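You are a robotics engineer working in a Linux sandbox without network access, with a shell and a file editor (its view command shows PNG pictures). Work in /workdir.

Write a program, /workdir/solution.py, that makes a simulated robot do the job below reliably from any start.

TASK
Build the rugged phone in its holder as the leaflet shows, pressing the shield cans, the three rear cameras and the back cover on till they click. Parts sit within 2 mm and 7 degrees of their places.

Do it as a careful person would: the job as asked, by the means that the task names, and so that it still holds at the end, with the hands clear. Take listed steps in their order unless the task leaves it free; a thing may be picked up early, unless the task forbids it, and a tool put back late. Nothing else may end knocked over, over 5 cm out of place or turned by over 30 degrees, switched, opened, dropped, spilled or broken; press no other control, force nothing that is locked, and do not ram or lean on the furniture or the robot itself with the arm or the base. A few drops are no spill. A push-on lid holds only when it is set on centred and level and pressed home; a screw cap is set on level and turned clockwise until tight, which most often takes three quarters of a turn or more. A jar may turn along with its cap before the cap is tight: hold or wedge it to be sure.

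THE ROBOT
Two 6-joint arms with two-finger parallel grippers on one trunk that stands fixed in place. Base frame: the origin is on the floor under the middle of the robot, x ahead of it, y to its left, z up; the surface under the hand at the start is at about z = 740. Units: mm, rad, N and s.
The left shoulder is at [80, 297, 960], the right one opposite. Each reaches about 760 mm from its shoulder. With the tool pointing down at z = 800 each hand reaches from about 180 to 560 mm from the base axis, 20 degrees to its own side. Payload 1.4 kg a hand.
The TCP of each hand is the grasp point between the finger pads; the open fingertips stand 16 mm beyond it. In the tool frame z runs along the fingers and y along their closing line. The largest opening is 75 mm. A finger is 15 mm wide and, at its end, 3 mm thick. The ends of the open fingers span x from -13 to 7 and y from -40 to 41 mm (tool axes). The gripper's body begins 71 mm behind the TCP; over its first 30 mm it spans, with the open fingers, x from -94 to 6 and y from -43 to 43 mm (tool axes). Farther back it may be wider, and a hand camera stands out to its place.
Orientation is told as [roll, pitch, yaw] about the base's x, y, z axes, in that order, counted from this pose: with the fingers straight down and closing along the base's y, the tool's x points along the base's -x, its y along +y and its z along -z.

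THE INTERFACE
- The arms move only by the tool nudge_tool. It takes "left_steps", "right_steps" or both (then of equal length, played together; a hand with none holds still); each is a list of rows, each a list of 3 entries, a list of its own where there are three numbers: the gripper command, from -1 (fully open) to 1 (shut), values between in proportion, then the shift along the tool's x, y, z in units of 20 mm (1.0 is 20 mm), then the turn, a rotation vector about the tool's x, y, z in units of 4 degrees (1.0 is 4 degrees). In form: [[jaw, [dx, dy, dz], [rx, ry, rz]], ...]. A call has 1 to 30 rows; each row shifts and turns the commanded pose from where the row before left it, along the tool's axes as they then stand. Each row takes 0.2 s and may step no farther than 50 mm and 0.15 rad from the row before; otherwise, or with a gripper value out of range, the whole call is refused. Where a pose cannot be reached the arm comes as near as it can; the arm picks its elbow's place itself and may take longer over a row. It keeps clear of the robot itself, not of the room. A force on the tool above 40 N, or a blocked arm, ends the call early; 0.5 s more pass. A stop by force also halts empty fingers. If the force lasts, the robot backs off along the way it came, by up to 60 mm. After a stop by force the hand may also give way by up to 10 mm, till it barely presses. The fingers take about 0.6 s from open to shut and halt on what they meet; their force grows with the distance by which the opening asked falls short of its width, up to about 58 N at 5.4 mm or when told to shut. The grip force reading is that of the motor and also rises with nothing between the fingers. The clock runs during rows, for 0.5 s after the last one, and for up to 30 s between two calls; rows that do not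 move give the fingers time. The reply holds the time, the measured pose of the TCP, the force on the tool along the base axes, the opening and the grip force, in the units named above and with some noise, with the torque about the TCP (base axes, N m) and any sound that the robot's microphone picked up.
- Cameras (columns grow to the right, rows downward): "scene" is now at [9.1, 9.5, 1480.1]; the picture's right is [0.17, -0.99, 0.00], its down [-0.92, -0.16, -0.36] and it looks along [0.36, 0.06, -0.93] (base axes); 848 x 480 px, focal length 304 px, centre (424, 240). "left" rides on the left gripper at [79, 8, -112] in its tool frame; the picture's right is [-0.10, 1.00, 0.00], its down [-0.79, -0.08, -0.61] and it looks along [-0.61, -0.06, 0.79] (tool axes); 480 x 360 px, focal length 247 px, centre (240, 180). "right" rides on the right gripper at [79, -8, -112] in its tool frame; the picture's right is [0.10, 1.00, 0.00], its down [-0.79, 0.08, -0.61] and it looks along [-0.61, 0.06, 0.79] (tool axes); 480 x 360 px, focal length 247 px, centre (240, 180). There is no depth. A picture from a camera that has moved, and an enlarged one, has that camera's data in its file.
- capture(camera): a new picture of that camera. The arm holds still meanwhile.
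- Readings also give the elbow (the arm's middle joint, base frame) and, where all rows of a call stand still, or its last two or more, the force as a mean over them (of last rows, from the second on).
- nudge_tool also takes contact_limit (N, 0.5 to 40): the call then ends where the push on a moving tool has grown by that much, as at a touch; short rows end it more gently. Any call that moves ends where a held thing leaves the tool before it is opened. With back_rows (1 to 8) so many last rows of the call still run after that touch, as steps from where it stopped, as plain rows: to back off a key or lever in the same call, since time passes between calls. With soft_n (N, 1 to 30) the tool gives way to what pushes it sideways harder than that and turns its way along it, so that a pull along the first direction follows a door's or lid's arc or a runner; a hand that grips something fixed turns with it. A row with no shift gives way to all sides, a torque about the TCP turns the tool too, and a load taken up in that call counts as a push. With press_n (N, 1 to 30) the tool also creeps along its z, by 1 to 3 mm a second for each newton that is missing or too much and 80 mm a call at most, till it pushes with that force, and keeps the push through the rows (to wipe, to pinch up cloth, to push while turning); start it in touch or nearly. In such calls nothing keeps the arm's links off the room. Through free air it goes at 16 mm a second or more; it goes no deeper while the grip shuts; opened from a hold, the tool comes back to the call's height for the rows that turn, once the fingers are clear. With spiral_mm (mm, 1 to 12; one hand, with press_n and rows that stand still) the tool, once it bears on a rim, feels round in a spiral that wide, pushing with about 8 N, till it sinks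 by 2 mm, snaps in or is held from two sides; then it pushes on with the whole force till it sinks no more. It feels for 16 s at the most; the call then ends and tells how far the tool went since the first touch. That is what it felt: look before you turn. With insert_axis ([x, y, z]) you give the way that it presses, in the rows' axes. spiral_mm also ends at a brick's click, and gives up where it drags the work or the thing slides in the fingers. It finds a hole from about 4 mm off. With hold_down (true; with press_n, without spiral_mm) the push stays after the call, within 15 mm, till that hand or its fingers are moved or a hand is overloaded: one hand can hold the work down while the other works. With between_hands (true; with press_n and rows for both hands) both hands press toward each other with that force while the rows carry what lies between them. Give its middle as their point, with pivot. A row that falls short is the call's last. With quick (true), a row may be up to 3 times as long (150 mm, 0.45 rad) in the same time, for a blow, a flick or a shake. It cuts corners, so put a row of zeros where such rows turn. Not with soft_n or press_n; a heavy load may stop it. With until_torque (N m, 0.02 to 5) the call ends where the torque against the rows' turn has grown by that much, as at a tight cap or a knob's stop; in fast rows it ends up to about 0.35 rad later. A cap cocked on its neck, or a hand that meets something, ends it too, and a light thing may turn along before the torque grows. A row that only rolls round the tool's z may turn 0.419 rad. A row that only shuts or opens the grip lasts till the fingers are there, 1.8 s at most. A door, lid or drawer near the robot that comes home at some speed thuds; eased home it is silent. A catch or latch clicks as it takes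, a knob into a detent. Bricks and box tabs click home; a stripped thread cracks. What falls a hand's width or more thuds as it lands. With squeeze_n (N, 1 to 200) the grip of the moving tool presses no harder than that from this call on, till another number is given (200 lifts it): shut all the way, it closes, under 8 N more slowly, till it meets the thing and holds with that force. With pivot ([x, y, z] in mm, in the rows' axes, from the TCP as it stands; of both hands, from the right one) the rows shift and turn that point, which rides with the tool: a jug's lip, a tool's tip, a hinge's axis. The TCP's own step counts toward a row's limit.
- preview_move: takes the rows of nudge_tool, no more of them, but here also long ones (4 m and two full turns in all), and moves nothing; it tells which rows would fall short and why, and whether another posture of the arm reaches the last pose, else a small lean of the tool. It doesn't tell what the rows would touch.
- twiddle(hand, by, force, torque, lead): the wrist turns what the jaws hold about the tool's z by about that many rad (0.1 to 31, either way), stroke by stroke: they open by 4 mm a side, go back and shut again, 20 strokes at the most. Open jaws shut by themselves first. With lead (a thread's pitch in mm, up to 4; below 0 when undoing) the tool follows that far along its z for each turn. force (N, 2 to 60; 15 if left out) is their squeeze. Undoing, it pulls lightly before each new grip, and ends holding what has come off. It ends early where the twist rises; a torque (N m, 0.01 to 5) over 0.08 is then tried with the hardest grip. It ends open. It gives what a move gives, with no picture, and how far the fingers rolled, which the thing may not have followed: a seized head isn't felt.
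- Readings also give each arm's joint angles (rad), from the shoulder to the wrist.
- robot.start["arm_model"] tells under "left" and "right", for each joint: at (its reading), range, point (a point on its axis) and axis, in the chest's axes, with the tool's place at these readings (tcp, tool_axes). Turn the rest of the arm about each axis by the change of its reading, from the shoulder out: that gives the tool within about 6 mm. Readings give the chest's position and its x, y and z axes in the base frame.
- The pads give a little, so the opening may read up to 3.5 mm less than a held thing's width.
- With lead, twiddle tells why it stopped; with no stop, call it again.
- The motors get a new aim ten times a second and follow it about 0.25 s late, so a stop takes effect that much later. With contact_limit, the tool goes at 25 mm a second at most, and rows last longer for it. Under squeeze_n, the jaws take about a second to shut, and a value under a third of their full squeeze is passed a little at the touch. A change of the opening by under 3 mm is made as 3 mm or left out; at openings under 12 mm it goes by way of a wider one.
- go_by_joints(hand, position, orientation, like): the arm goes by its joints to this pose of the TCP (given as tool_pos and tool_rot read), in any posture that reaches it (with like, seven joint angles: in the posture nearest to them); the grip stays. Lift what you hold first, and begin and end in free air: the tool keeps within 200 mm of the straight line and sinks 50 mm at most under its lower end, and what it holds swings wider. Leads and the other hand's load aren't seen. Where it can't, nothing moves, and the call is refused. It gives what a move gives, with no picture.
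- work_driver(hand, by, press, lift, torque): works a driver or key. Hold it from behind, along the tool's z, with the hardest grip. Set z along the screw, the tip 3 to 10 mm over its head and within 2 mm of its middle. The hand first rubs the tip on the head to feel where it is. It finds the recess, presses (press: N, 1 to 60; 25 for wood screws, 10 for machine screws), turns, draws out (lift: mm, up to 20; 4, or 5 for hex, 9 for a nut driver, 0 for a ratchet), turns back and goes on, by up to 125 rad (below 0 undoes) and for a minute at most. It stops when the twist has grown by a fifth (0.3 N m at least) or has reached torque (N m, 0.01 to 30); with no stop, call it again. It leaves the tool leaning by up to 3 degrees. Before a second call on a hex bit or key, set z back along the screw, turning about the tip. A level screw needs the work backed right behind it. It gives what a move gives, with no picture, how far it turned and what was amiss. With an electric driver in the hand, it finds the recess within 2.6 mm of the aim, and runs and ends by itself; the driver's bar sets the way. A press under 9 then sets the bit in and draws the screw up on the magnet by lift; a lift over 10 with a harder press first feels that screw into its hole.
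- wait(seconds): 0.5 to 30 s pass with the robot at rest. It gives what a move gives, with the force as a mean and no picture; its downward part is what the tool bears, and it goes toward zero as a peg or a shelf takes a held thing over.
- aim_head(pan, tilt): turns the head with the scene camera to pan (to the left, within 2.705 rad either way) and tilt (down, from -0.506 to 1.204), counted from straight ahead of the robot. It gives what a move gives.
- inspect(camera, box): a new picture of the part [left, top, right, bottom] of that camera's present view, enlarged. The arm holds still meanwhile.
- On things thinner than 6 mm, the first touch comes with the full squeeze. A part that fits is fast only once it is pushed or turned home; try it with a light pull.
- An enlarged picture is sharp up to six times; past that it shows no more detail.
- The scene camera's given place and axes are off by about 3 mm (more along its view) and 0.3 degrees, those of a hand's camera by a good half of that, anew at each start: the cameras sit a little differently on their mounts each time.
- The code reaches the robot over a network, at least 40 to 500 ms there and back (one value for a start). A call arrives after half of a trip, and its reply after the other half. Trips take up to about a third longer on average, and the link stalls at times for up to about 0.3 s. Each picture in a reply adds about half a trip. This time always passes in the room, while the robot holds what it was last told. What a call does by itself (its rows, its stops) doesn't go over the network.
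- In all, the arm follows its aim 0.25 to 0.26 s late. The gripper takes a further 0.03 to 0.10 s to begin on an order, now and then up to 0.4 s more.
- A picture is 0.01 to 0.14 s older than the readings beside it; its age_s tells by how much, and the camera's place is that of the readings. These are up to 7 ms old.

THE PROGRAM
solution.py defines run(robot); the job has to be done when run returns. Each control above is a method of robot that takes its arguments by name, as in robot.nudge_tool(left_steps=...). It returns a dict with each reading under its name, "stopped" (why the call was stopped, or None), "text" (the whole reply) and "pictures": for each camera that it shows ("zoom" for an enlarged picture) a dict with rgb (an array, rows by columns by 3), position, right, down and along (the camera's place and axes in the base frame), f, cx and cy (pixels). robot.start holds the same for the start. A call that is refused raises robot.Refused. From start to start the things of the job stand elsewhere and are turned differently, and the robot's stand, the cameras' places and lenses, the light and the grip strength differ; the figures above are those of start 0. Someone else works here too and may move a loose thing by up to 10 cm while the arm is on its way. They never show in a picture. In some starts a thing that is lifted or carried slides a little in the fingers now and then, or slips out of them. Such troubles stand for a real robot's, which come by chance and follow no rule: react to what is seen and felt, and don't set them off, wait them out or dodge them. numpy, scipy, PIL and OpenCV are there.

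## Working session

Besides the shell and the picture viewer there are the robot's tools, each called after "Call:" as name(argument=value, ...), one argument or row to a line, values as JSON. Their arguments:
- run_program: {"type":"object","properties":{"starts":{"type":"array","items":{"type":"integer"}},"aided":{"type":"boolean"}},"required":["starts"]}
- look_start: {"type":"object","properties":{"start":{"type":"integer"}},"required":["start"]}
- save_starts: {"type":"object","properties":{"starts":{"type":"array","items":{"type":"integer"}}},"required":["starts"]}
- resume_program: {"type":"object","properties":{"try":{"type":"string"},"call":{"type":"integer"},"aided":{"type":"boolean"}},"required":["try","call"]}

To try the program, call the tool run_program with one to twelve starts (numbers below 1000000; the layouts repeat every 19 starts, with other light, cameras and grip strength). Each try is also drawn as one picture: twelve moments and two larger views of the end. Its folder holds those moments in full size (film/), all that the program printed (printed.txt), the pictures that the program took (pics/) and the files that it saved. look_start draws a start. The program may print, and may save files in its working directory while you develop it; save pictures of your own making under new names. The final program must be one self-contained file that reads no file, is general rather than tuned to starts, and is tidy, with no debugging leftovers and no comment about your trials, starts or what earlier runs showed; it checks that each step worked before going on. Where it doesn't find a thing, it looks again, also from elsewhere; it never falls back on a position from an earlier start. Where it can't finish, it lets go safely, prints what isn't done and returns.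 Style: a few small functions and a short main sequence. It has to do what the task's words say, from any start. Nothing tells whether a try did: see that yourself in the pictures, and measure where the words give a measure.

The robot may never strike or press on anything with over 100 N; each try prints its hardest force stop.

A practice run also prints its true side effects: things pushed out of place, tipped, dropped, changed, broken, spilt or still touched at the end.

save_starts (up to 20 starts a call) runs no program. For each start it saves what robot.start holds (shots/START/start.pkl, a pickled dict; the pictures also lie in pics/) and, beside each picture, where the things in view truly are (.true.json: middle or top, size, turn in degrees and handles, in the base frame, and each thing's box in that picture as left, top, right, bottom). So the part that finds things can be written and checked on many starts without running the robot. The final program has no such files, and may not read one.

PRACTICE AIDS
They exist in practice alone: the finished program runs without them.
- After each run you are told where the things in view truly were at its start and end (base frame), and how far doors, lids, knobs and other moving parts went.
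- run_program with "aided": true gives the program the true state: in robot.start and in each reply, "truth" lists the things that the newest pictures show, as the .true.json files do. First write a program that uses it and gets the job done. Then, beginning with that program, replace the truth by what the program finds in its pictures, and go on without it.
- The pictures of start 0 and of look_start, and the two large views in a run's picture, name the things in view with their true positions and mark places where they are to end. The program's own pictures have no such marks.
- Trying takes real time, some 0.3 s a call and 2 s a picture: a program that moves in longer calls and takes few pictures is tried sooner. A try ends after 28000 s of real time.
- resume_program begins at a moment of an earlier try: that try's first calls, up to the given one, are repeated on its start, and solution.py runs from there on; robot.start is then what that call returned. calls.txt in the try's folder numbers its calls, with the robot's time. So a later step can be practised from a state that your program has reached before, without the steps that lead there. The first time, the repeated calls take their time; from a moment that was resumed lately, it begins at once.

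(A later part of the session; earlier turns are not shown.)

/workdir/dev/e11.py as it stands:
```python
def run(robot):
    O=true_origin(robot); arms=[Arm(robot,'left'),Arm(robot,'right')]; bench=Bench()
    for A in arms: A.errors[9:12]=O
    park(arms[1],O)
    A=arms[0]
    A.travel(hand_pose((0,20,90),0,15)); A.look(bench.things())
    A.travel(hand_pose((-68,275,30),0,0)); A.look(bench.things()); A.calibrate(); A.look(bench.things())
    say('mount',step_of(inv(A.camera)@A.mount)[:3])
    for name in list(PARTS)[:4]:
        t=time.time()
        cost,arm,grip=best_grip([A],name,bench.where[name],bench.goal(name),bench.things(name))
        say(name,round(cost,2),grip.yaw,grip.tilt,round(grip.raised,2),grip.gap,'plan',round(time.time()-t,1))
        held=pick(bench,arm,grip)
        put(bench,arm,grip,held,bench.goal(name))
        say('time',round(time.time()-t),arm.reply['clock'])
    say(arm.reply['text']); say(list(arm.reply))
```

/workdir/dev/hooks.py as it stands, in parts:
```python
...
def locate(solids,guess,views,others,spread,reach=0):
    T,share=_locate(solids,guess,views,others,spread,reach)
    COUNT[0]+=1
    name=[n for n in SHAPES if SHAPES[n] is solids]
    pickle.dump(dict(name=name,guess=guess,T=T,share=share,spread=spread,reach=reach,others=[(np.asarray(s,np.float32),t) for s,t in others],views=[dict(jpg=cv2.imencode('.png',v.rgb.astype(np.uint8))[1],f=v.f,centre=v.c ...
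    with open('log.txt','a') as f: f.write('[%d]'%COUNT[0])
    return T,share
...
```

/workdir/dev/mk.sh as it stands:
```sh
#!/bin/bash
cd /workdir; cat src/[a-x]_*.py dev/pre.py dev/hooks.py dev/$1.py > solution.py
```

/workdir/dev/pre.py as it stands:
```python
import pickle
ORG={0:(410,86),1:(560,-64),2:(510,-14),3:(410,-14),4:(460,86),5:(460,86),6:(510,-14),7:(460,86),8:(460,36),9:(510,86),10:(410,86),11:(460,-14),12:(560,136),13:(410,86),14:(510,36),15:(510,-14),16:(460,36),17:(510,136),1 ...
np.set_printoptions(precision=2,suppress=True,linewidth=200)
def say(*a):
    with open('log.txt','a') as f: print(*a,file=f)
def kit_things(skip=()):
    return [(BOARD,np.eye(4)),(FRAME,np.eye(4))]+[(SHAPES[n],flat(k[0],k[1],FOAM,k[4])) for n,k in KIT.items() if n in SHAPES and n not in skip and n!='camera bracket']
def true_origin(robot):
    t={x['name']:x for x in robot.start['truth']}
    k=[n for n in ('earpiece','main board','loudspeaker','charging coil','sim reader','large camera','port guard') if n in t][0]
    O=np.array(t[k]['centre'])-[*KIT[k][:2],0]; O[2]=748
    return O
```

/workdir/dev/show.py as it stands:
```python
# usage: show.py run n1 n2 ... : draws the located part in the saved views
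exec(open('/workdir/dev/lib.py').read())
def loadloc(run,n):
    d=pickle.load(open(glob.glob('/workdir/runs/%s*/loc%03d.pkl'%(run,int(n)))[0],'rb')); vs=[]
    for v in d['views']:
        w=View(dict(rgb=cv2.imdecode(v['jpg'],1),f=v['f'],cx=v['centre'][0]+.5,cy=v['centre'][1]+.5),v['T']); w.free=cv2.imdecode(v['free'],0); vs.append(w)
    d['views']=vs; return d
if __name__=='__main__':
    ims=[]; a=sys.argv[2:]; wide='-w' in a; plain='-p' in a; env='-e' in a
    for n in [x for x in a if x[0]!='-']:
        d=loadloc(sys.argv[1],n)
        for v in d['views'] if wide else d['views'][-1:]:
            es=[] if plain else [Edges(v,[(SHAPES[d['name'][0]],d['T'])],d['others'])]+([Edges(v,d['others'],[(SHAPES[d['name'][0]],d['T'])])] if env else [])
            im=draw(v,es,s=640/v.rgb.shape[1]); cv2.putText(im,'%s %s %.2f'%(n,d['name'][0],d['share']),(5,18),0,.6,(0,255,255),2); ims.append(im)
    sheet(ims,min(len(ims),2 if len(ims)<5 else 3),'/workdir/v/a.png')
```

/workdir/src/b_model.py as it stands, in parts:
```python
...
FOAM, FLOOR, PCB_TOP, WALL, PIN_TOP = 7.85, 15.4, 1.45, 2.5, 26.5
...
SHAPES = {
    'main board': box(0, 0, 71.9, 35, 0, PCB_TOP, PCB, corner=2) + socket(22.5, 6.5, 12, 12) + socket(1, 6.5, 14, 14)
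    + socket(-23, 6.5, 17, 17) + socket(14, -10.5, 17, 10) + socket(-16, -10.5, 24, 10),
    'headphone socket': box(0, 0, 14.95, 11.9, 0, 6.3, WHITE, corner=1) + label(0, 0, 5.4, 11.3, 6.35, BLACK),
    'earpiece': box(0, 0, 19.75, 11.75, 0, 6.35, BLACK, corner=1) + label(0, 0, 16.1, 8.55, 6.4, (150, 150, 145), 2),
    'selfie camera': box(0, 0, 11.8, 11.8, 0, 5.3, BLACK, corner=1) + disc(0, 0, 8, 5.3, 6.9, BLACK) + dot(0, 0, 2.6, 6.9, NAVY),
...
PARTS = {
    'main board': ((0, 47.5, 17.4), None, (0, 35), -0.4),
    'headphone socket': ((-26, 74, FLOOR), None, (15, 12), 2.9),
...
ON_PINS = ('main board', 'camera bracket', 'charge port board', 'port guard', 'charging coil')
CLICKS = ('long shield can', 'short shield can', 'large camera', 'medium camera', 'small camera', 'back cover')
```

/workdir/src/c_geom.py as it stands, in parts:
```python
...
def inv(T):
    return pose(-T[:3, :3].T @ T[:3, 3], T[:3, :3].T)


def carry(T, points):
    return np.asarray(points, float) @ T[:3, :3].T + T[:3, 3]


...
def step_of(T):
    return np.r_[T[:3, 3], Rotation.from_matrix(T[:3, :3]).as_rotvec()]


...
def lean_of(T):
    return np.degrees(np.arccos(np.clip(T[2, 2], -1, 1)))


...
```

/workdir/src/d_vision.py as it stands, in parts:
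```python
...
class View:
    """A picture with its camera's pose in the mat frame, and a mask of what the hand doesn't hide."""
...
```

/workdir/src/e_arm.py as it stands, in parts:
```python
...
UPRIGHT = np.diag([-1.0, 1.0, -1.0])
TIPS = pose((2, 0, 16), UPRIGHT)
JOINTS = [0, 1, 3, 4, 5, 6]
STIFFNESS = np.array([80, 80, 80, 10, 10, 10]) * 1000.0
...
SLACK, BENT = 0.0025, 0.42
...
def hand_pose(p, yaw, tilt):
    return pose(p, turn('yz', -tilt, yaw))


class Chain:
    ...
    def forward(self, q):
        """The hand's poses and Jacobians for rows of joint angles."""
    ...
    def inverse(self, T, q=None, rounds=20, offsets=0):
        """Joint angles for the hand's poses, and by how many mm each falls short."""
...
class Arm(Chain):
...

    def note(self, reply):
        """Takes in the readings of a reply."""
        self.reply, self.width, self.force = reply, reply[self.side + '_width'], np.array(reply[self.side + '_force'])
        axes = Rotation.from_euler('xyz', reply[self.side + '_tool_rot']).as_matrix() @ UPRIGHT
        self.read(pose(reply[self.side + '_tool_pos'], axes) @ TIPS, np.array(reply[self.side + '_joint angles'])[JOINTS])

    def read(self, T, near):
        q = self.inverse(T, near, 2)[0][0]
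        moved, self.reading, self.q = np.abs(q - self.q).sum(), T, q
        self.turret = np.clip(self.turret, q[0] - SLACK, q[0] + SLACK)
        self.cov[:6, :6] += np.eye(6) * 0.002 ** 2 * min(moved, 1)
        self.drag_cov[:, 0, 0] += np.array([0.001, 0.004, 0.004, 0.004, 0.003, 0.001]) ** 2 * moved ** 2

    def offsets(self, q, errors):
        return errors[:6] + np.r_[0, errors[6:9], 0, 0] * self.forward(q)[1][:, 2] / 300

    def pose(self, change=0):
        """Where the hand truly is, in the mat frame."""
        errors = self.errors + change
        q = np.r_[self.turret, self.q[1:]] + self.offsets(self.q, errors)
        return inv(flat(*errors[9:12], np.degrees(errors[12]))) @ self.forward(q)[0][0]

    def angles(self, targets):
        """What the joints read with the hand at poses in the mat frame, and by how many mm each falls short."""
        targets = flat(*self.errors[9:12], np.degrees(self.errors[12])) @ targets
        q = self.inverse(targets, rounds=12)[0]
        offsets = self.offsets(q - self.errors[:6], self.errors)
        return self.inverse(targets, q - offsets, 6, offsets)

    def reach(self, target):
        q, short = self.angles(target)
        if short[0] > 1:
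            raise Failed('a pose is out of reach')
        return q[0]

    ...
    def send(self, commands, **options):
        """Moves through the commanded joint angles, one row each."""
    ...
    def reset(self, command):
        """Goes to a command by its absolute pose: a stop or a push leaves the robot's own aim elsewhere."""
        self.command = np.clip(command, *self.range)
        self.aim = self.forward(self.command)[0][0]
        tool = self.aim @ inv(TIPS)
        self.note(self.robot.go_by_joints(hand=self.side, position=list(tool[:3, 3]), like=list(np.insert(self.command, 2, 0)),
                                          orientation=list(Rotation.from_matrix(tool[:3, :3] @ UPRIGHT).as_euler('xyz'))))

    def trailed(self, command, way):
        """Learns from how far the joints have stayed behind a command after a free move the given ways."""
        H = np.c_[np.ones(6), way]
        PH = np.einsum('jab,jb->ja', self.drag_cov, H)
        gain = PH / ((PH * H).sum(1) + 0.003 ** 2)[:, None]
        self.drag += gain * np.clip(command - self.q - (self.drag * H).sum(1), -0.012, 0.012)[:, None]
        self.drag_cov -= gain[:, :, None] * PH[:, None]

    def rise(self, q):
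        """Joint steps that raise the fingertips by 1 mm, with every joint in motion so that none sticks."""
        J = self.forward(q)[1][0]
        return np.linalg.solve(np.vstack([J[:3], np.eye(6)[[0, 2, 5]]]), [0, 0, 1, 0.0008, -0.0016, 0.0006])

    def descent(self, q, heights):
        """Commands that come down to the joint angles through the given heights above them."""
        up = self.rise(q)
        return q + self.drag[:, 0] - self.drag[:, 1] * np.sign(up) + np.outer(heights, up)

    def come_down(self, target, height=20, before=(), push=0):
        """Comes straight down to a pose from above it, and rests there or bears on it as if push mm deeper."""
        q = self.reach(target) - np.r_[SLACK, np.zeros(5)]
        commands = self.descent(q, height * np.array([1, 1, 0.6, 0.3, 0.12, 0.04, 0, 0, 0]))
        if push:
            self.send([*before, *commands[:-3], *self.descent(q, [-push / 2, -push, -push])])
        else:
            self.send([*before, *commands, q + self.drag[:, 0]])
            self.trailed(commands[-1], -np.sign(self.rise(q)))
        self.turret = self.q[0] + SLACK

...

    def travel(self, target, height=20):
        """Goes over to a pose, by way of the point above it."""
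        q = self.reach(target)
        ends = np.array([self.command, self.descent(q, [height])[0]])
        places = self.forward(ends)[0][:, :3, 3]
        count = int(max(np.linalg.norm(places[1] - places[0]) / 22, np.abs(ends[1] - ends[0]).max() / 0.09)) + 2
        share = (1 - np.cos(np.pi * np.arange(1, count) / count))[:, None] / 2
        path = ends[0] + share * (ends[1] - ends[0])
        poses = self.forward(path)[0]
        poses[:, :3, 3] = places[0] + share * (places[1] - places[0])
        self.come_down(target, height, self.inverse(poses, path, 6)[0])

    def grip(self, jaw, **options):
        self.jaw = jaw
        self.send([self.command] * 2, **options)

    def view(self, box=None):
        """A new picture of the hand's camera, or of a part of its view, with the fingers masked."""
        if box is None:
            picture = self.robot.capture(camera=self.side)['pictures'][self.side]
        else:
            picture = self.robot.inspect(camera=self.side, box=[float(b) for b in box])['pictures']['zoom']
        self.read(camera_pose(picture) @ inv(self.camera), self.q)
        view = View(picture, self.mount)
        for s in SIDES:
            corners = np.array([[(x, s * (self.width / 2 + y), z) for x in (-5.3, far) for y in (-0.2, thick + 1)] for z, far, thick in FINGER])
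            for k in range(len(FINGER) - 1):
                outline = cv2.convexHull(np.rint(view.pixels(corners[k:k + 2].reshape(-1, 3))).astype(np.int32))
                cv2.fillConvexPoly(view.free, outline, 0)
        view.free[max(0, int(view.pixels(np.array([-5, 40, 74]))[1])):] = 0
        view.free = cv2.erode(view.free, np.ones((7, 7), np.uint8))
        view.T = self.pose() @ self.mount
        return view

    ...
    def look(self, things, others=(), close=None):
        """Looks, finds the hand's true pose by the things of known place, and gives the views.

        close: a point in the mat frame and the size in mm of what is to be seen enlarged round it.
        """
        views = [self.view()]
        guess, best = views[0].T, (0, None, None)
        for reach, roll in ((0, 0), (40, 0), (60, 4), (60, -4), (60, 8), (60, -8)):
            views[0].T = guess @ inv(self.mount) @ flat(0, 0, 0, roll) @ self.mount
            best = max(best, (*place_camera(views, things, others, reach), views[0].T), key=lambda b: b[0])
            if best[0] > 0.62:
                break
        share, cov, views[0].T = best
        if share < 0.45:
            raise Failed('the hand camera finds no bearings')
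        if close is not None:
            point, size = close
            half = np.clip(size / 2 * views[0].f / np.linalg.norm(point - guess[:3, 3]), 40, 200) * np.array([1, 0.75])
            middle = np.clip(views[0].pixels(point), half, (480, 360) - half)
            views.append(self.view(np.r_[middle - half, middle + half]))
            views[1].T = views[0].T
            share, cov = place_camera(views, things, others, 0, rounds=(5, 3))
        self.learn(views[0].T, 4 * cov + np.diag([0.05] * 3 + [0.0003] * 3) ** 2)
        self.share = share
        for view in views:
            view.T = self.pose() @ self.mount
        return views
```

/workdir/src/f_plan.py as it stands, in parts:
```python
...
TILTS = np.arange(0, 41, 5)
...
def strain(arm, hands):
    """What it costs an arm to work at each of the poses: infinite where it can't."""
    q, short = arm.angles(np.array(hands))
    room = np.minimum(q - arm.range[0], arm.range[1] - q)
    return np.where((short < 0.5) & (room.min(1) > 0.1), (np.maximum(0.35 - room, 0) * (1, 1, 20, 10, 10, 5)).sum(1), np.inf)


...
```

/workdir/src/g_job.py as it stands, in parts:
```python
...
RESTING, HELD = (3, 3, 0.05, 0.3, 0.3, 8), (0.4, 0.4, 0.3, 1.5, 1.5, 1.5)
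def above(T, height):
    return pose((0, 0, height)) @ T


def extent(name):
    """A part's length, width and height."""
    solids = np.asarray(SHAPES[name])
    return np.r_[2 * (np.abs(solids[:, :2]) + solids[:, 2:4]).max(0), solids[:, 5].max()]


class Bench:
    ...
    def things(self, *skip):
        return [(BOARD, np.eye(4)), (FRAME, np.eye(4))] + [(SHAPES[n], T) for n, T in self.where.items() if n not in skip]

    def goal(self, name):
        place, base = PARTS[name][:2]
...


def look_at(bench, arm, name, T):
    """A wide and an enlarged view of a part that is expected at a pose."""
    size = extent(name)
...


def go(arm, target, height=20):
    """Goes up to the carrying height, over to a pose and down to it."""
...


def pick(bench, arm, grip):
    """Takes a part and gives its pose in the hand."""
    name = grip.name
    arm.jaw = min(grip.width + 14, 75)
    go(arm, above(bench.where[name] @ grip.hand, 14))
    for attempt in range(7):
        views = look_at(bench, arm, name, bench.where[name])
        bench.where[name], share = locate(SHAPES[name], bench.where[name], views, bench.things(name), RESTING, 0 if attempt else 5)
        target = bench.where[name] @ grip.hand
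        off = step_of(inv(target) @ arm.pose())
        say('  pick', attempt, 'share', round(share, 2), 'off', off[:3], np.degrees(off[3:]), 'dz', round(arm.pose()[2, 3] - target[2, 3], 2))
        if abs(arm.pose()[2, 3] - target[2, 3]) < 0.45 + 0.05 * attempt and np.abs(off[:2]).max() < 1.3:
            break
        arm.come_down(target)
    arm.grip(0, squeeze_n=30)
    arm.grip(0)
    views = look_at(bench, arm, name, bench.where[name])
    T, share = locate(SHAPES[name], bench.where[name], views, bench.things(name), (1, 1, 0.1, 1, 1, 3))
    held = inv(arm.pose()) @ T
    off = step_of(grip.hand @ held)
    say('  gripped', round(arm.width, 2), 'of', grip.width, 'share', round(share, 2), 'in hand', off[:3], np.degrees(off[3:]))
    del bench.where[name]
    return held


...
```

```bash
cd /workdir && cat runs/023_start0/log.txt
```

```text
q err [-1.3  1.8  1.3 -5.3 -0.6  3. ] cam-tool [-2.57 -1.75 -0.04] pre [ 0.06 -0.72 -1.02] post [-0.73 -1.98 -1.06] drag [-1. -3. -2. -1. -1. -3.] [ 5. 13.  9.  7.  9.  5.] 0.77
q err [-3.6  1.7 -3.5  3.6  1.2 -4. ] cam-tool [-2.55 -1.95 -0.06] pre [0.48 0.56 0.09] post [-1.39  0.75 -0.02] drag [-1. -3. -0. -3. -2. -2.] [ 5. 13.  9.  7.  9.  5.] 0.76
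q err [-3.8 -1.3  1.7  1.4 -1.4 -1.4] cam-tool [-2.42 -1.76  0.09] pre [-0.69  0.6   0.03] post [-2.42  0.29  0.2 ] drag [-1. -3. -1. -3. -1. -1.] [ 5. 13.  9.  7.  9.  5.] 0.77
q err [-2.8 -1.   1.2 -2.4  3.5 -0.5] cam-tool [-2.38 -1.88 -0.14] pre [0.54 0.58 0.09] post [-1.28  0.33  0.07] drag [-1. -3. -1. -3. -2. -1.] [ 5. 13.  9.  7.  9.  5.] 0.75
q err [ 0.6 -3.4 -0.6  2.1  2.   0.5] cam-tool [-2.37 -1.09 -0.11] pre [-0.16 -0.83  1.3 ] post [-1.54  0.11  1.18] drag [-1. -2. -1. -3. -2. -1.] [ 5. 13.  9.  7.  9.  5.] 0.76
q err [-0.4 -0.8  1.2 -2.3 -1.7  0.4] cam-tool [-1.88 -1.37 -0.1 ] pre [-0.31 -1.1  -0.11] post [-1.43 -0.61 -0.25] drag [-1. -2. -1. -3. -2. -1.] [ 5. 13.  9.  7.  9.  5.] 0.76
q err [-4.2  5.4 -5.4  0.8 -0.4  0.9] cam-tool [-2.51 -1.56  0.15] pre [ 0.9   0.17 -0.94] post [-1.07 -0.24 -0.71] drag [-1. -3. -0. -3. -2. -1.] [ 5. 13.  9.  7.  9.  5.] 0.76
q err [ 0.7  3.5 -5.5  1.5  2.4  2.4] cam-tool [-2.56 -1.82  0.1 ] pre [ 0.54 -1.16 -0.17] post [-1.09 -0.5  -0.26] drag [-2. -3.  1. -3. -2. -2.] [ 5. 13.  9.  7.  9.  5.] 0.76
q err [-5.1 -0.5 -1.9  2.6 -2.1 -1.8] cam-tool [-2.52 -1.92  0.08] pre [0.29 0.53 0.43] post [-1.76 -0.08  0.48] drag [-1. -3.  1. -3. -2. -2.] [ 5. 13.  9.  7.  9.  5.] 0.75
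q err [-1.1 -0.9  2.4 -7.  -2.3 -3.2] cam-tool [-0.29 -0.35  0.42] pre [ 0.43 -1.11 -0.39] post [-0.3  -0.81 -0.38] drag [-2. -2. -1.  3. -0. -0.] [ 5. 13.  9.  7.  9.  5.] 0.81
q err [-4.3  2.6 -2.7  4.8 -0.6 -1.5] cam-tool [ 0.14 -0.6   0.43] pre [-0.46  0.92 -0.38] post [-0.51  0.71  0.  ] drag [-1. -3. -0.  0. -0. -0.] [ 5. 13.  9.  7.  9.  5.] 0.8
q err [-3.7  2.8 -1.   3.  -0.6 -0.7] cam-tool [ 0.42 -1.06  0.34] pre [-0.73  0.73 -0.82] post [ 0.24  0.51 -0.5 ] drag [-1. -4.  0. -1.  0.  0.] [ 5. 13.  9.  7.  9.  5.] 0.81
q err [-2.3 -4.7  3.9 -3.5  3.3  3.3] cam-tool [-0.2  -0.51  0.16] pre [0.34 0.25 0.73] post [0.54 0.6  0.86] drag [-1. -3. -1.  0. -1. -0.] [ 5. 13.  9.  7.  9.  5.] 0.82
q err [-2.6 -1.1  1.9 -0.8  2.1  3. ] cam-tool [-0.02 -0.55  0.21] pre [-0.2   0.43 -0.09] post [-0.29 -0.34  0.3 ] drag [-1. -3. -1.  0. -1. -1.] [ 5. 13.  9.  7.  9.  5.] 0.82
q err [-0.8 -1.8  5.8 -7.4  3.1  4.7] cam-tool [0.25 0.2  0.33] pre [-0.13 -0.24 -0.81] post [ 0.17 -0.03 -0.48] drag [-1. -2. -2.  2. -2. -1.] [ 5. 13.  9.  7.  9.  5.] 0.82
q err [-3.1  0.3 -2.   4.9  1.4  2.8] cam-tool [ 0.2  -0.46  0.22] pre [-0.39  0.58  0.3 ] post [-0.38  0.13  0.5 ] drag [-1. -2. -2.  1. -2. -2.] [ 5. 13.  9.  7.  9.  5.] 0.82
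q err [-2.8 -0.  -2.8  2.   3.8  3. ] cam-tool [-0.15 -0.86  0.41] pre [0.72 0.45 0.47] post [1.   0.27 0.95] drag [-1. -2. -1.  1. -2. -2.] [ 5. 13.  9.  7.  9.  5.] 0.82
q err [ 0.3 -0.4 -1.   2.   3.5  4.1] cam-tool [ 0.2  -0.49  0.29] pre [-0.36 -0.51  0.25] post [ 0.31 -0.08  0.57] drag [-2. -2. -1.  1. -3. -2.] [ 5. 13.  9.  7.  9.  5.] 0.82
```

```bash
cd /workdir && python3 - <<'E'
s=open('src/e_arm.py').read()
old=s[s.index('    def note(self, reply):'):s.index('    def offsets(self')]
new='''    def note(self, reply):
        """Takes in the readings of a reply."""
        self.reply, self.width, self.force = reply, reply[self.side + '_width'], np.array(reply[self.side + '_force'])
        axes = Rotation.from_euler('xyz', reply[self.side + '_tool_rot']).as_matrix() @ UPRIGHT
        self.reading = pose(reply[self.side + '_tool_pos'], axes) @ TIPS
        q = self.inverse(self.reading, np.array(reply[self.side + '_joint angles'])[JOINTS], 2)[0][0]
        moved, self.q = np.abs(q - self.q).sum(), q
        self.turret = np.clip(self.turret, q[0] - SLACK, q[0] + SLACK)
        self.cov[:6, :6] += np.eye(6) * 0.002 ** 2 * min(moved, 1)
        self.drag_cov[:, 0, 0] += np.array([0.001, 0.003, 0.003, 0.003, 0.002, 0.001]) ** 2 * moved ** 2 + 0.0003 ** 2

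'''
s=s.replace(old,new)
old=s[s.index('    def descent(self'):s.index('    def travel(self')]
new='''    def column(self, q, heights, way=-1):
        """Commands that go down (-1) or up (1) through the given heights above the joint angles."""
        up = self.rise(q)
        return q + self.drag[:, 0] + way * self.drag[:, 1] * np.sign(up) + np.outer(heights, up)

    def bearing(self, q, forces):
        """Commands that press straight down from the joint angles with the given forces."""
        return self.column(q, [0]) - np.outer(forces, self.forward(q)[1][0, 2] / STIFFNESS)

    def come_down(self, target, height=20, before=None, push=0):
        """Comes straight down to a pose from above it, and rests there or bears on it with a force."""
        q = self.reach(target) - np.r_[SLACK, np.zeros(5)]
        if before is None:
            before = self.column(self.q, np.array([0.15, 0.4, 0.8]) * max(target[2, 3] + height - self.pose()[2, 3], 0), 1)
        commands = [*before, *self.column(q, height * np.array([1, 1, 0.6, 0.3, 0.12, 0.04, 0]))]
        if push:
            self.send([*commands, *self.bearing(q, push * np.array([0.1, 0.25, 0.5, 0.75, 1, 1]))])
        else:
            self.send([*commands, commands[-1], q + self.drag[:, 0]])
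            self.trailed(commands[-1], -np.sign(self.rise(q)))
        self.turret = self.q[0] + SLACK

    def lift(self, height):
        """Goes straight up."""
        self.send(self.column(self.q, [0, 3, min(8, height), height, height], 1))

'''
s=s.replace(old,new)
s=s.replace("self.descent(q, [height])[0]","self.column(q, [height])[0]")
s=s.replace('''        q = self.reach(target)
        ends =''','''        q = self.reach(target)
        self.reset(self.command)
        ends =''')
old=s[s.index('        if box is None:\n            picture'):s.index('        view = View(picture, self.mount)')]
new='''        if box is None:
            self.note(self.robot.capture(camera=self.side))
        else:
            self.note(self.robot.inspect(camera=self.side, box=[float(b) for b in box]))
        picture = self.reply['pictures'][self.side if box is None else 'zoom']
'''
s=s.replace(old,new)
s=s.replace("np.diag([0.05] * 3 + [0.0003] * 3) ** 2","np.diag([0.03] * 3 + [0.0008] * 3) ** 2")
open('src/e_arm.py','w').write(s)

s=open('src/f_plan.py').read()
s+='''

def best_press(arms, point):
    """The arm and the hand's pose that best press on a point with the shut fingers."""
    hands = [pose(point) @ hand_pose((0, 0, 0), yaw, tilt) @ pose((5, 0, 0)) for yaw in range(0, 360, 15) for tilt in TILTS[1:]]
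    costs = [strain(arm, hands) + [((lean_of(hand) - 9) / 8) ** 2 for hand in hands] for arm in arms]
    arm, hand = np.unravel_index(np.argmin(costs), np.shape(costs))
    return arms[arm], hands[hand]
'''
open('src/f_plan.py','w').write(s)

s=open('src/g_job.py').read()
s=s[:s.index('def pick(')]+'''def see(bench, arm, name, spread, reach):
    """Looks at a part where it was last known to be, and notes where it is."""
    views = look_at(bench, arm, name, bench.where[name])
    bench.where[name], share = locate(SHAPES[name], bench.where[name], views, bench.things(name), spread, reach)
    return share


def pick(bench, arm, grip):
    """Takes a part and gives its pose in the hand."""
    name = grip.name
    arm.jaw = min(grip.width + 22, 75)
    go(arm, above(bench.where[name] @ grip.hand, 14))
    for attempt in range(7):
        share = see(bench, arm, name, RESTING, 4)
        target = bench.where[name] @ grip.hand
        for again in range(5):
            off = step_of(inv(target) @ arm.pose())
            high = arm.pose()[2, 3] - target[2, 3]
            say('  pick', attempt, again, 'share', round(share, 2), 'off', off[:3], np.degrees(off[3:]), 'dz', round(high, 2))
            if abs(high) < 0.45 + 0.05 * attempt and abs(off[0]) < 1.2 and abs(off[1]) < 2:
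                break
            arm.come_down(target)
        if not again:
            break
    arm.grip(0, squeeze_n=30)
    share = see(bench, arm, name, (1, 1, 0.1, 1, 1, 3), 3)
    held = inv(arm.pose()) @ bench.where.pop(name)
    off = step_of(grip.hand @ held)
    say('  gripped', round(arm.width, 2), 'of', grip.width, arm.reply[arm.side + '_gripper_force'], 'share', round(share, 2), 'in hand', off[:3], np.degrees(off[3:]))
    return held


def see_held(bench, arm, name, held):
    views = look_at(bench, arm, name, arm.pose() @ held)
    T, share = locate(SHAPES[name], arm.pose() @ held, views, bench.things(name), HELD)
    off = step_of(inv(arm.pose() @ held) @ T)
    say('    held share', round(share, 2), 'slid', off[:3], np.degrees(off[3:]), 'width', round(arm.width, 2))
    return inv(arm.pose()) @ T


def put(bench, arm, grip, held, goal):
    name = grip.name
    rim = PIN_TOP - goal[2, 3] if name in ON_PINS else WALL
    go(arm, above(goal @ inv(held), rim + 6))
    seen = see_held(bench, arm, name, held)
    for attempt in range(8):
        arm.come_down(above(goal @ inv(seen), 0.5), 18 + rim, push=4)
        pre = step_of(inv(goal) @ arm.pose() @ seen)
        seen = see_held(bench, arm, name, held)
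        off = step_of(inv(goal) @ arm.pose() @ seen)
        say('  down', attempt, 'read', pre[:3], 'seen', off[:3], np.degrees(off[3:]), 'F', arm.force, arm.reply.get('sound'))
        if off[2] < 1.5:
            break
    bench.where[name] = arm.pose() @ seen
    arm.send(arm.bearing(arm.q, [1, 0]))
    arm.grip(grip.width + grip.gap)
    arm.lift(14)
    share = see(bench, arm, name, (0.5, 0.5, 1.5, 3, 3, 3), 0)
    off = step_of(inv(goal) @ bench.where[name])
    say('  left', round(share, 2), off[:3], np.degrees(off[3:]))


def press(bench, arms, name, goal):
    arm, hand = best_press(arms, carry(goal, (0, 0, extent(name)[2])))
    arm.jaw = 0
    go(arm, above(hand, 10))
    look_at(bench, arm, name, bench.where[name])
    arm.come_down(hand, push=3)
    q = arm.q
    try:
        for force in (3, 6, 9, 12, 15, 18, 21, 24, 27):
            arm.send(arm.bearing(q, [force, force]))
            say('  press', force, (arm.pose()[:3, 3] - hand[:3, 3]), 'F', arm.force, [l for l in arm.reply['text'].split('\\n') if not l.startswith(('left', 'right', 'chest', 'head', 'clock'))], [k for k in arm.reply if 'sound' in k])
    except Stopped as why:
        say('stopped', why)
    arm.send(arm.bearing(q, [10, 3, 0]))
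    arm.lift(14)
    share = see(bench, arm, name, (0.5, 0.5, 1.5, 3, 3, 3), 0)
    off = step_of(inv(goal) @ bench.where[name])
    say('  pressed', round(share, 2), off[:3], np.degrees(off[3:]))
'''
open('src/g_job.py','w').write(s)
s=open('src/b_model.py').read()
s=s.replace("((0, 47.5, 17.4), None","((0, 47.5, 17.5), None")
open('src/b_model.py','w').write(s)
s=open('dev/e11.py').read()
s=s.replace("[:4]","[:9]").replace("        say('time'","        if name in CLICKS: press(bench,[A],name,bench.goal(name))\n        say('time'").replace("    say(arm.reply['text']); say(list(arm.reply))\n","")
open('dev/e11.py','w').write(s)
E
dev/mk.sh e11; python3 -c "import solution"
```

```text
(no output)
```

Call:
run_program(
  starts=[0],
  aided=true,
)

```text
start 0: the program crashed; ended at 16 s after 7 calls; force stops 0; side effects: none; picture: runs/024_start0/film.png
truly, at the start (base frame, mm): earpiece middle [453.0, 311.0, 759.0], turned 0.0 degrees; selfie camera middle [453.0, 361.0, 759.0], turned -90.0 degrees; headphone socket middle [453.0, 408.0, 759.0], turned -90.0 degrees; vibration motor middle [453.0, -229.0, 759.0], turned -90.0 degrees; sim reader middle [388.0, -169.0, 759.0], turned 0.0 degrees; antenna strip middle [398.0, -229.0, 759.0], turned -90.0 degrees; antenna strip middle [353.0, -229.0, 759.0], turned -90.0 degrees; main board middle [413.0, 246.0, 758.0], turned -90.0 degrees; camera bracket middle [216.0, 283.0, 751.0], turned -20.0 degrees; charge port board middle [283.0, -169.0, 758.0], turned -90.0 degrees; port guard middle [283.0, -229.0, 759.0], turned -90.0 degrees; flat battery middle [423.0, -82.0, 760.0], turned -90.0 degrees; charging coil middle [288.0, -84.0, 758.0], turned -90.0 degrees; long shield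 can middle [383.0, 311.0, 758.0], turned -90.0 degrees; short shield can middle [383.0, 361.0, 758.0], turned 0.0 degrees; large camera middle [313.0, 311.0, 760.0], turned -90.0 degrees
truly, at the end (base frame, mm): earpiece middle [453.0, 311.0, 759.0], turned 0.0 degrees; loudspeaker middle [453.0, -169.0, 759.0], turned -90.0 degrees; sim reader middle [388.0, -169.0, 759.0], turned 0.0 degrees; antenna strip middle [398.0, -229.0, 759.0], turned -90.0 degrees; antenna strip middle [353.0, -229.0, 759.0], turned -90.0 degrees; main board middle [413.0, 246.0, 758.0], turned -90.0 degrees; camera bracket middle [216.0, 283.0, 751.0], turned -20.0 degrees; charge port board middle [283.0, -169.0, 758.0], turned -90.0 degrees; port guard middle [283.0, -229.0, 759.0], turned -90.0 degrees; flat battery middle [423.0, -82.0, 760.0], turned -90.0 degrees; charging coil middle [288.0, -84.0, 758.0], turned -90.0 degrees; long shield can middle [383.0, 311.0, 758.0], turned -90.0 degrees; large camera middle [313.0, 311.0, 760.0], turned -90.0 degrees; medium camera middle [313.0, 361.0, 760.0], turned -90.0 degrees; rugged back cover middle [215.0, 130.0, 760.0], turned -96.0 degrees; rugged phone frame middle [410.0, 86.0, 767.0], turned -90.0 degrees
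Traceback (most recent call last):
  File "solution.py", line 948, in run
    A.travel(hand_pose((0,20,90),0,15)); A.look(bench.things())
                                         ~~~~~~^^^^^^^^^^^^^^^^
  File "solution.py", line 677, in look
    views = [self.view()]
             ~~~~~~~~~^^
  File "solution.py", line 642, in view
    self.note(self.robot.capture(camera=self.side))
    ~~~~~~~~~^^^^^^^^^^^^^^^^^^^^^^^^^^^^^^^^^^^^^^
  File "solution.py", line 518, in note
    self.reply, self.width, self.force = reply, reply[self.side + '_width'], np.array(reply[self.side + '_force'])
                                                ~~~~~^^^^^^^^^^^^^^^^^^^^^^
KeyError: 'left_width'
```

```bash
cd /workdir && cat runs/024_start0/log.txt
```

```text
cat: runs/024_start0/log.txt: No such file or directory
```

```bash
cd /workdir && python3 - <<'E'
s=open('src/e_arm.py').read()
old=s[s.index('        if box is None:\n            self.note'):s.index('        view = View(picture, self.mount)')]
new='''        if box is None:
            picture = self.robot.capture(camera=self.side)['pictures'][self.side]
        else:
            picture = self.robot.inspect(camera=self.side, box=[float(b) for b in box])['pictures']['zoom']
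'''
s=s.replace(old,new)
open('src/e_arm.py','w').write(s)
E
dev/mk.sh e11; python3 -c "import solution"
```

```text
(no output)
```

Call:
run_program(
  starts=[0],
  aided=true,
)

```text
start 0: the program ran to its end; ended at 613 s after 345 calls; force stops 0; side effects: none; picture: runs/025_start0/film.png
truly, at the start (base frame, mm): earpiece middle [453.0, 311.0, 759.0], turned 0.0 degrees; selfie camera middle [453.0, 361.0, 759.0], turned -90.0 degrees; headphone socket middle [453.0, 408.0, 759.0], turned -90.0 degrees; vibration motor middle [453.0, -229.0, 759.0], turned -90.0 degrees; sim reader middle [388.0, -169.0, 759.0], turned 0.0 degrees; antenna strip middle [398.0, -229.0, 759.0], turned -90.0 degrees; antenna strip middle [353.0, -229.0, 759.0], turned -90.0 degrees; main board middle [413.0, 246.0, 758.0], turned -90.0 degrees; camera bracket middle [216.0, 283.0, 751.0], turned -20.0 degrees; charge port board middle [283.0, -169.0, 758.0], turned -90.0 degrees; port guard middle [283.0, -229.0, 759.0], turned -90.0 degrees; flat battery middle [423.0, -82.0, 760.0], turned -90.0 degrees; charging coil middle [288.0, -84.0, 758.0], turned -90.0 degrees; long shield can middle [383.0, 311.0, 758.0], turned -90.0 degrees; short shield can middle [383.0, 361.0, 758.0], turned 0.0 degrees; large camera middle [313.0, 311.0, 760.0], turned -90.0 degrees
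truly, at the end (base frame, mm): earpiece middle [410.0, 160.0, 767.0], turned -90.0 degrees; selfie camera middle [436.0, 160.0, 767.0], turned -90.0 degrees; headphone socket middle [384.0, 160.0, 767.0], turned -90.0 degrees; loudspeaker middle [453.0, -169.0, 759.0], turned -90.0 degrees; sim reader middle [388.0, -169.0, 759.0], turned 0.0 degrees; antenna strip middle [398.0, -229.0, 759.0], turned -90.0 degrees; antenna strip middle [353.0, -229.0, 759.0], turned -90.0 degrees; main board middle [409.0, 133.0, 768.0], turned -89.0 degrees; camera bracket middle [216.0, 283.0, 751.0], turned -20.0 degrees; charge port board middle [283.0, -169.0, 758.0], turned -90.0 degrees; port guard middle [283.0, -229.0, 759.0], turned -90.0 degrees; flat battery middle [423.0, -82.0, 760.0], turned -90.0 degrees; charging coil middle [288.0, -84.0, 758.0], turned -90.0 degrees; long shield can middle [393.0, 122.0, 770.0], turned -89.0 degrees; short shield can middle [423.0, 123.0, 770.0], turned -90.0 degrees; large camera middle [386.0, 139.0, 772.0], turned -90.0 degrees
```

```bash
cd /workdir && cat runs/025_start0/log.txt
```

```text
mount [1.83 0.87 1.53]
main board 0.52 0 5 0 12 plan 0.1
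[1]  pick 0 0 share 0.84 off [-0.17 -0.17 12.49] [ 0.33 -0.08  0.1 ] dz 12.43
  pick 0 1 share 0.84 off [ 1.51 -0.74  0.17] [ 0.1  -0.31  0.1 ] dz 0.3
  pick 0 2 share 0.84 off [ 0.52 -0.16  0.56] [ 0.05 -0.2   0.21] dz 0.6
  pick 0 3 share 0.84 off [-1.82  0.51 -0.23] [-0.08  0.2  -0.13] dz -0.39
  pick 0 4 share 0.84 off [-1.07 -0.39  0.2 ] [-0.09  0.09 -0.24] dz 0.11
[2]  pick 1 0 share 0.81 off [-1.15 -0.23  0.4 ] [-0.15  0.03 -0.1 ] dz 0.3
[3]  gripped 34.1 of 35 28.3 share 0.81 in hand [ 1.04 -0.06 -0.42] [-0.02 -0.11  0.11]
[4]    held share 0.8 slid [ 0.08 -0.01 -0.1 ] [-0.   -0.07  0.01] width 34.1
[5]    held share 0.78 slid [ 0.07 -0.01 -0.06] [-0.11 -0.31  0.02] width 34.1
  down 0 read [ 0.5  -0.08 -0.03] seen [0.31 0.03 0.34] [-0.28 -0.07 -0.07] F [-0.8 -0.4  5.7] None
[6]  left 0.8 [0.22 0.05 0.12] [ 0.01 -0.11 -0.05]
time 56 72.5
headphone socket 1.07 270 5 0 12 plan 0.2
[7]  pick 0 0 share 0.85 off [ 1.69  1.61 14.44] [ 0.27  0.17 -0.1 ] dz 14.53
  pick 0 1 share 0.85 off [ 1.44 -0.57 -0.61] [-0.22 -0.09  0.01] dz -0.48
  pick 0 2 share 0.85 off [-0.12  0.39 -1.38] [ 0.06 -0.1   0.07] dz -1.38
  pick 0 3 share 0.85 off [ 1.58  1.05 -0.23] [-0.11 -0.1   0.01] dz -0.09
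  pick 0 4 share 0.85 off [0.45 0.79 0.06] [ 0.06 -0.22  0.07] dz 0.1
[8]  pick 1 0 share 0.66 off [1.21 0.74 0.22] [ 0.05 -0.23 -0.02] dz 0.32
  pick 1 1 share 0.66 off [ 0.76 -0.42  0.67] [-0.21  0.07  0.1 ] dz 0.73
  pick 1 2 share 0.66 off [-0.15 -0.88 -0.55] [ 0.01  0.06 -0.01] dz -0.56
  pick 1 3 share 0.66 off [-0.01 -0.57 -0.76] [ 0.01 -0.11  0.1 ] dz -0.76
  pick 1 4 share 0.66 off [-0.35  0.44  0.26] [ 0.07 -0.    0.1 ] dz 0.23
[9]  pick 2 0 share 0.63 off [-0.73 -0.15  0.05] [ 0.03 -0.    0.14] dz -0.01
[10]  gripped 13.9 of 15 29.1 share 0.78 in hand [-0.03 -1.05 -0.11] [-0.1   0.15  0.  ]
[11]    held share 0.85 slid [-0.   -0.12  0.03] [-0.7   0.06  0.07] width 13.9
[12]    held share 0.78 slid [-0.02  0.1  -0.05] [0.6  0.16 0.05] width 13.9
  down 0 read [-0.35  0.4  -0.13] seen [0.04 0.6  0.23] [ 1.24 -0.01 -0.01] F [-0.7 -1.   8.1] None
[13]  left 0.92 [0.2  0.99 0.77] [-0.8  -0.23 -0.12]
time 55 141.6
earpiece 0.77 270 5 0 8 plan 0.2
[14]  pick 0 0 share 0.94 off [ 0.56  3.   15.18] [-0.16 -0.03  0.15] dz 15.18
  pick 0 1 share 0.94 off [-0.75 -0.44 -0.67] [ 0.06  0.16 -0.02] dz -0.73
  pick 0 2 share 0.94 off [-0.01  0.85 -0.63] [ 0.07 -0.07  0.21] dz -0.63
  pick 0 3 share 0.94 off [0.58 1.65 0.31] [ 0.07 -0.12  0.21] dz 0.36
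[15]  pick 1 0 share 0.93 off [0.43 0.63 0.05] [-0.12 -0.08 -0.05] dz 0.09
[16]  gripped 18.9 of 20 26.3 share 1.0 in hand [-0.09  0.43 -0.12] [ 0.14 -0.19  0.09]
[17]    held share 0.99 slid [ 0.   -0.07 -0.05] [-0.23 -0.15 -0.06] width 18.9
[18]    held share 0.71 slid [-0.01 -0.01  0.01] [-0.12  0.05  0.06] width 18.9
  down 0 read [ 0.47 -0.58 -0.38] seen [ 0.2   0.06 -0.36] [-0.2   0.05  0.39] F [-0.4  1.   7.1] None
[19]  left 0.67 [ 0.2   0.01 -0.4 ] [-0.36 -0.01  0.36]
time 46 191.9
selfie camera 0.52 270 5 0 12 plan 0.1
[20]  pick 0 0 share 0.86 off [ 0.86  1.36 15.06] [ 0.36  0.14 -0.59] dz 15.07
  pick 0 1 share 0.86 off [ 0.28 -0.25 -0.23] [-0.25 -0.13 -0.08] dz -0.21
[21]  pick 1 0 share 0.85 off [ 0.35 -0.38 -0.36] [-0.25 -0.18 -0.05] dz -0.33
[22]  gripped 11.0 of 12 27.5 share 0.58 in hand [-0.32  0.19 -0.03] [0.48 0.11 0.21]
[23]    held share 0.38 slid [ 0.03 -0.11  0.09] [-0.4  -0.04 -0.13] width 11.0
[24]    held share 0.06 slid [ 0.03  0.06 -0.03] [ 0.01  0.03 -0.  ] width 11.0
  down 0 read [-0.02  0.38  0.31] seen [0.14 0.17 0.31] [0.29 0.03 0.11] F [-0.1  0.1  5.6] None
[25]  left 0.65 [ 0.36  0.33 -0.12] [ 0.71  0.72 -0.61]
time 40 231.3
long shield can 0.52 0 5 0 12 plan 0.2
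[26]  pick 0 0 share 0.92 off [ 1.34  0.99 14.77] [-0.48  0.06  0.03] dz 14.83
  pick 0 1 share 0.92 off [0.49 0.08 0.12] [-0.06  0.12  0.26] dz 0.16
[27]  pick 1 0 share 0.89 off [ 0.4   0.01 -0.23] [-0.21  0.37  0.19] dz -0.19
[28]  gripped 8.8 of 10 34.7 share 0.8 in hand [-0.37 -0.1   0.23] [ 0.39 -0.75  0.15]
[29]    held share 0.87 slid [-0.01  0.01  0.01] [-0.06 -0.06 -0.  ] width 8.8
[30]    held share 0.86 slid [-0.01  0.03  0.01] [ 0.3  -0.07 -0.11] width 8.8
  down 0 read [-0.28  0.52  0.55] seen [ 0.08 -0.31  1.25] [ 0.13 -0.09  0.  ] F [ 0.4 -0.1  4.9] None
[31]  left 0.95 [ 0.08 -0.32  1.33] [ 1.74 -0.72  0.25]
  press 3 [-0.24  0.55  1.09] F [-0.7  0.1  7.1] [] []
  press 6 [-0.36  0.93  0.5 ] F [ 0.4 -0.6  6.2] [] []
  press 9 [-0.77  1.17 -0.59] F [-0.7  0.2  9.2] ['heard: snap'] []
  press 12 [-0.84  1.29 -0.88] F [ 1.9 -1.2 14.8] [] []
  press 15 [-0.86  1.57 -1.08] F [-0.6  0.  16.2] [] []
  press 18 [-1.16  1.6  -1.47] F [-0.2  1.1 18.3] [] []
  press 21 [-1.34  1.88 -1.77] F [-0.9 -0.1 21.9] [] []
  press 24 [-2.04  2.33 -2.56] F [-0.4 -0.1 24.8] [] []
  press 27 [-3.8   2.97 -4.04] F [-1.2 -0.1 27. ] [] []
[32]  pressed 0.99 [-0.03  0.    0.42] [ 1.21 -0.59 -0.1 ]
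time 103 302.2
short shield can 0.52 0 5 0 12 plan 0.2
[33]  pick 0 0 share 0.93 off [ 2.94 -0.27 13.84] [-0.21  0.35  0.1 ] dz 14.04
  pick 0 1 share 0.93 off [-0.01  1.3   0.03] [ 0.23 -0.08 -0.01] dz 0.02
[34]  pick 1 0 share 0.91 off [-0.46  1.41  0.06] [0.12 0.17 0.04] dz 0.02
[35]  gripped 8.8 of 10 34.0 share 0.85 in hand [ 0.65 -0.14 -0.14] [ 0.32 -1.    0.11]
[36]    held share 0.85 slid [0.04 0.02 0.03] [ 0.17 -0.76 -0.09] width 8.8
[37]    held share 0.83 slid [-0.02  0.02  0.04] [ 0.23 -0.53 -0.17] width 8.8
  down 0 read [-0.69 -0.04  0.3 ] seen [-0.29 -0.08  0.99] [-0.32  0.18 -0.02] F [-0.6 -0.3  6.3] None
[38]  left 0.75 [-0.21 -0.19  2.12] [ 1.35 -0.49 -0.86]
  press 3 [ 0.48 -0.75  0.86] F [-0.2 -0.4  6.7] [] []
  press 6 [ 0.45 -0.46  0.57] F [-0.8 -0.3  7.3] [] []
  press 9 [ 0.38 -0.33 -0.13] F [ 0.4 -0.3 10.7] [] []
  press 12 [-0.26 -0.03 -1.31] F [ 0.   0.1 13.7] ['heard: snap'] []
  press 15 [-0.5   0.07 -1.71] F [ 0.2 -0.9 15.8] [] []
  press 18 [-0.69  0.35 -2.  ] F [-0.1 -0.4 17.8] [] []
  press 21 [-1.04  0.34 -2.59] F [-1.1  0.4 21.3] [] []
  press 24 [-1.39  0.78 -3.08] F [-0.7  0.2 23.6] [] []
  press 27 [-3.42  1.61 -4.25] F [ 0.3 -0.1 26.5] [] []
[39]  pressed 0.77 [-0.44  0.05  0.75] [ 1.4  -0.62 -0.65]
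time 100 374.5
large camera 0.52 270 5 0 12 plan 0.2
[40]  pick 0 0 share 0.84 off [ 0.89 -2.31 11.61] [-0.03 -0.23  0.24] dz 11.65
  pick 0 1 share 0.84 off [ 0.75  0.52 -0.05] [-0.14  0.18 -0.1 ] dz 0.02
[41]  pick 1 0 share 0.77 off [ 0.72  0.3  -0.29] [-0.07  0.22 -0.26] dz -0.22
[42]  gripped 16.1 of 17 26.2 share 0.67 in hand [-0.1   0.61  0.26] [-0.63  0.04 -0.16]
[43]    held share 0.66 slid [ 0.24 -0.13 -0.08] [-0.29  0.13  0.04] width 16.1
[44]    held share 0.62 slid [ 0.12  0.23 -0.03] [1.03 0.16 0.2 ] width 16.1
  down 0 read [-0.61 -0.86 -0.36] seen [-0.61 -0.34  0.02] [ 1.22 -0.17  0.05] F [ 0.4 -0.1  6.8] None
[45]  left 0.89 [-0.47  0.53  1.46] [ 0.29 -0.34  0.24]
  press 3 [-0.12 -0.51  0.04] F [ 0.4 -0.2  5.1] [] []
  press 6 [-0.34 -0.43 -0.35] F [-2.1  0.3  7.8] [] []
  press 9 [-0.28 -0.08 -0.75] F [ 0.5 -0.1 11.3] [] []
  press 12 [-0.45 -0.04 -1.04] F [-1.  -0.5 13.3] [] []
  press 15 [-0.57 -0.04 -1.24] F [-0.3 -1.4 17. ] [] []
  press 18 [-0.67  0.06 -1.44] F [ 0.8 -0.1 20.6] [] []
  press 21 [-1.    0.02 -1.73] F [-1.9  0.8 22.4] [] []
  press 24 [-2.8   1.04 -2.61] F [-0.7  0.3 25.6] [] []
  press 27 [-4.06  1.49 -4.68] F [ 0.   0.1 27.2] [] []
[46]  pressed 0.88 [-1.21 -0.2   0.69] [ 0.58 -0.08  0.63]
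time 85 451.2
medium camera 0.83 0 15 0 12 plan 0.2
[47]  pick 0 0 share 0.69 off [ 3.33 -1.78 12.54] [-0.44  0.42  0.23] dz 12.98
  pick 0 1 share 0.69 off [-0.18 -0.33  1.35] [-0.01 -0.23 -0.05] dz 1.26
  pick 0 2 share 0.69 off [0.73 0.67 0.08] [-0.04 -0.28 -0.16] dz 0.27
[48]  pick 1 0 share 0.66 off [ 1.13 -0.    0.07] [-0.08 -0.26 -0.05] dz 0.36
[49]  gripped 13.0 of 14 28.4 share 0.41 in hand [-1.65 -0.41 -0.47] [-0.11  0.31 -0.11]
[50]    held share 0.48 slid [ 0.01  0.31 -0.02] [ 0.14 -0.13 -0.02] width 13.0
[51]    held share 0.59 slid [0.25 0.32 0.07] [ 0.11 -1.4  -0.1 ] width 13.0
  down 0 read [-0.3   0.69  0.19] seen [ 0.58 -0.1   1.27] [-0.4  -1.2  -0.09] F [ 0.6 -0.6  7.3] None
[52]  left 0.7 [ 0.44 -0.15  1.18] [-0.67 -2.24  0.32]
  press 3 [0.23 1.27 1.11] F [ 1.2 -0.5  6.3] [] []
  press 6 [ 0.03  1.56 -0.08] F [ 1.  -0.8  8.3] ['heard: snap'] []
  press 9 [-0.26  1.68 -0.37] F [ 1.2 -0.2 10.5] [] []
  press 12 [-0.55  1.86 -0.77] F [ 0.9 -1.7 15.8] [] []
  press 15 [-0.77  1.72 -1.07] F [ 0.6  0.  17. ] [] []
  press 18 [-1.07  1.84 -1.36] F [ 0.5 -0.8 20.2] [] []
  press 21 [-1.44  1.79 -1.75] F [ 0.1 -0.2 22.3] [] []
  press 24 [-3.09  2.62 -2.82] F [ 0.2 -0.3 24.6] [] []
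  press 27 [-3.61  2.94 -3.31] F [ 1.4 -0.6 27.7] [] []
[53]  pressed 0.81 [ 0.12 -0.09  0.16] [-0.56 -0.12  0.77]
time 100 526.2
small camera 1.22 0 5 0 5 plan 0.2
[54]  pick 0 0 share 0.87 off [-1.85 -1.58 13.08] [-0.4   0.31  0.35] dz 12.86
  pick 0 1 share 0.87 off [-0.96  0.01 -1.06] [-0.27 -0.04 -0.05] dz -1.14
  pick 0 2 share 0.87 off [-0.07  0.41  0.56] [-0.27  0.08 -0.05] dz 0.56
  pick 0 3 share 0.87 off [ 0.29  1.17 -1.39] [-0.04 -0.04 -0.05] dz -1.35
  pick 0 4 share 0.87 off [-0.2  -0.31 -1.23] [ 0.02  0.07 -0.05] dz -1.25
[55]  pick 1 0 share 0.8 off [-0.63  0.84  0.26] [0.03 0.22 0.32] dz 0.21
[56]  gripped 11.0 of 12 28.9 share 0.72 in hand [ 0.84 -0.21 -0.18] [-0.02 -0.48 -0.39]
[57]    held share 0.81 slid [ 0.03 -0.01 -0.03] [-0.09 -0.08  0.  ] width 11.0
[58]    held share 0.68 slid [-0.07 -0.01 -0.03] [-0.02  0.36 -0.09] width 11.0
  down 0 read [-0.78  0.5   0.37] seen [-0.16 -0.02  0.6 ] [-0.07  0.55 -0.04] F [-1.1 -0.3  3.9] None
[59]  left 0.82 [-0.52  0.21  0.83] [0.77 0.15 0.11]
  press 3 [ 0.11  0.54 -0.01] F [ 2.2 -0.9  6.4] [] []
  press 6 [-0.19  0.39 -0.3 ] F [-1.4  0.1  6. ] [] []
  press 9 [-0.29  0.75 -2.  ] F [-1.4  1.   8. ] ['heard: snap'] []
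  press 12 [-0.6   0.76 -2.29] F [ 0.6  0.2 11.7] [] []
  press 15 [-0.9   0.84 -2.98] F [-0.4 -0.3 15.8] [] []
  press 18 [-1.1   0.85 -3.38] F [-1.2  0.9 18.6] [] []
  press 21 [-1.15  0.87 -3.28] F [-1.5 -0.1 21.3] [] []
  press 24 [-2.24  1.54 -4.05] F [-0.8  0.1 25.1] [] []
  press 27 [-3.39  1.69 -5.43] F [-0.4 -0.2 26.4] [] []
[60]  pressed 0.83 [-0.55  0.15  0.45] [ 0.08  1.07 -0.08]
time 98 610.9
```

```bash
cd /workdir && python3 dev/show.py 025 24 32 44 45 46 60; grep -n -i "heard\|snap" runs/025_start0/calls.txt runs/025_start0/printed.txt | head; ls runs/025_start0 | head -5; du -sh runs
```

```text
calls.txt
film
film.png
loc001.pkl
loc002.pkl
1.4G	runs
```

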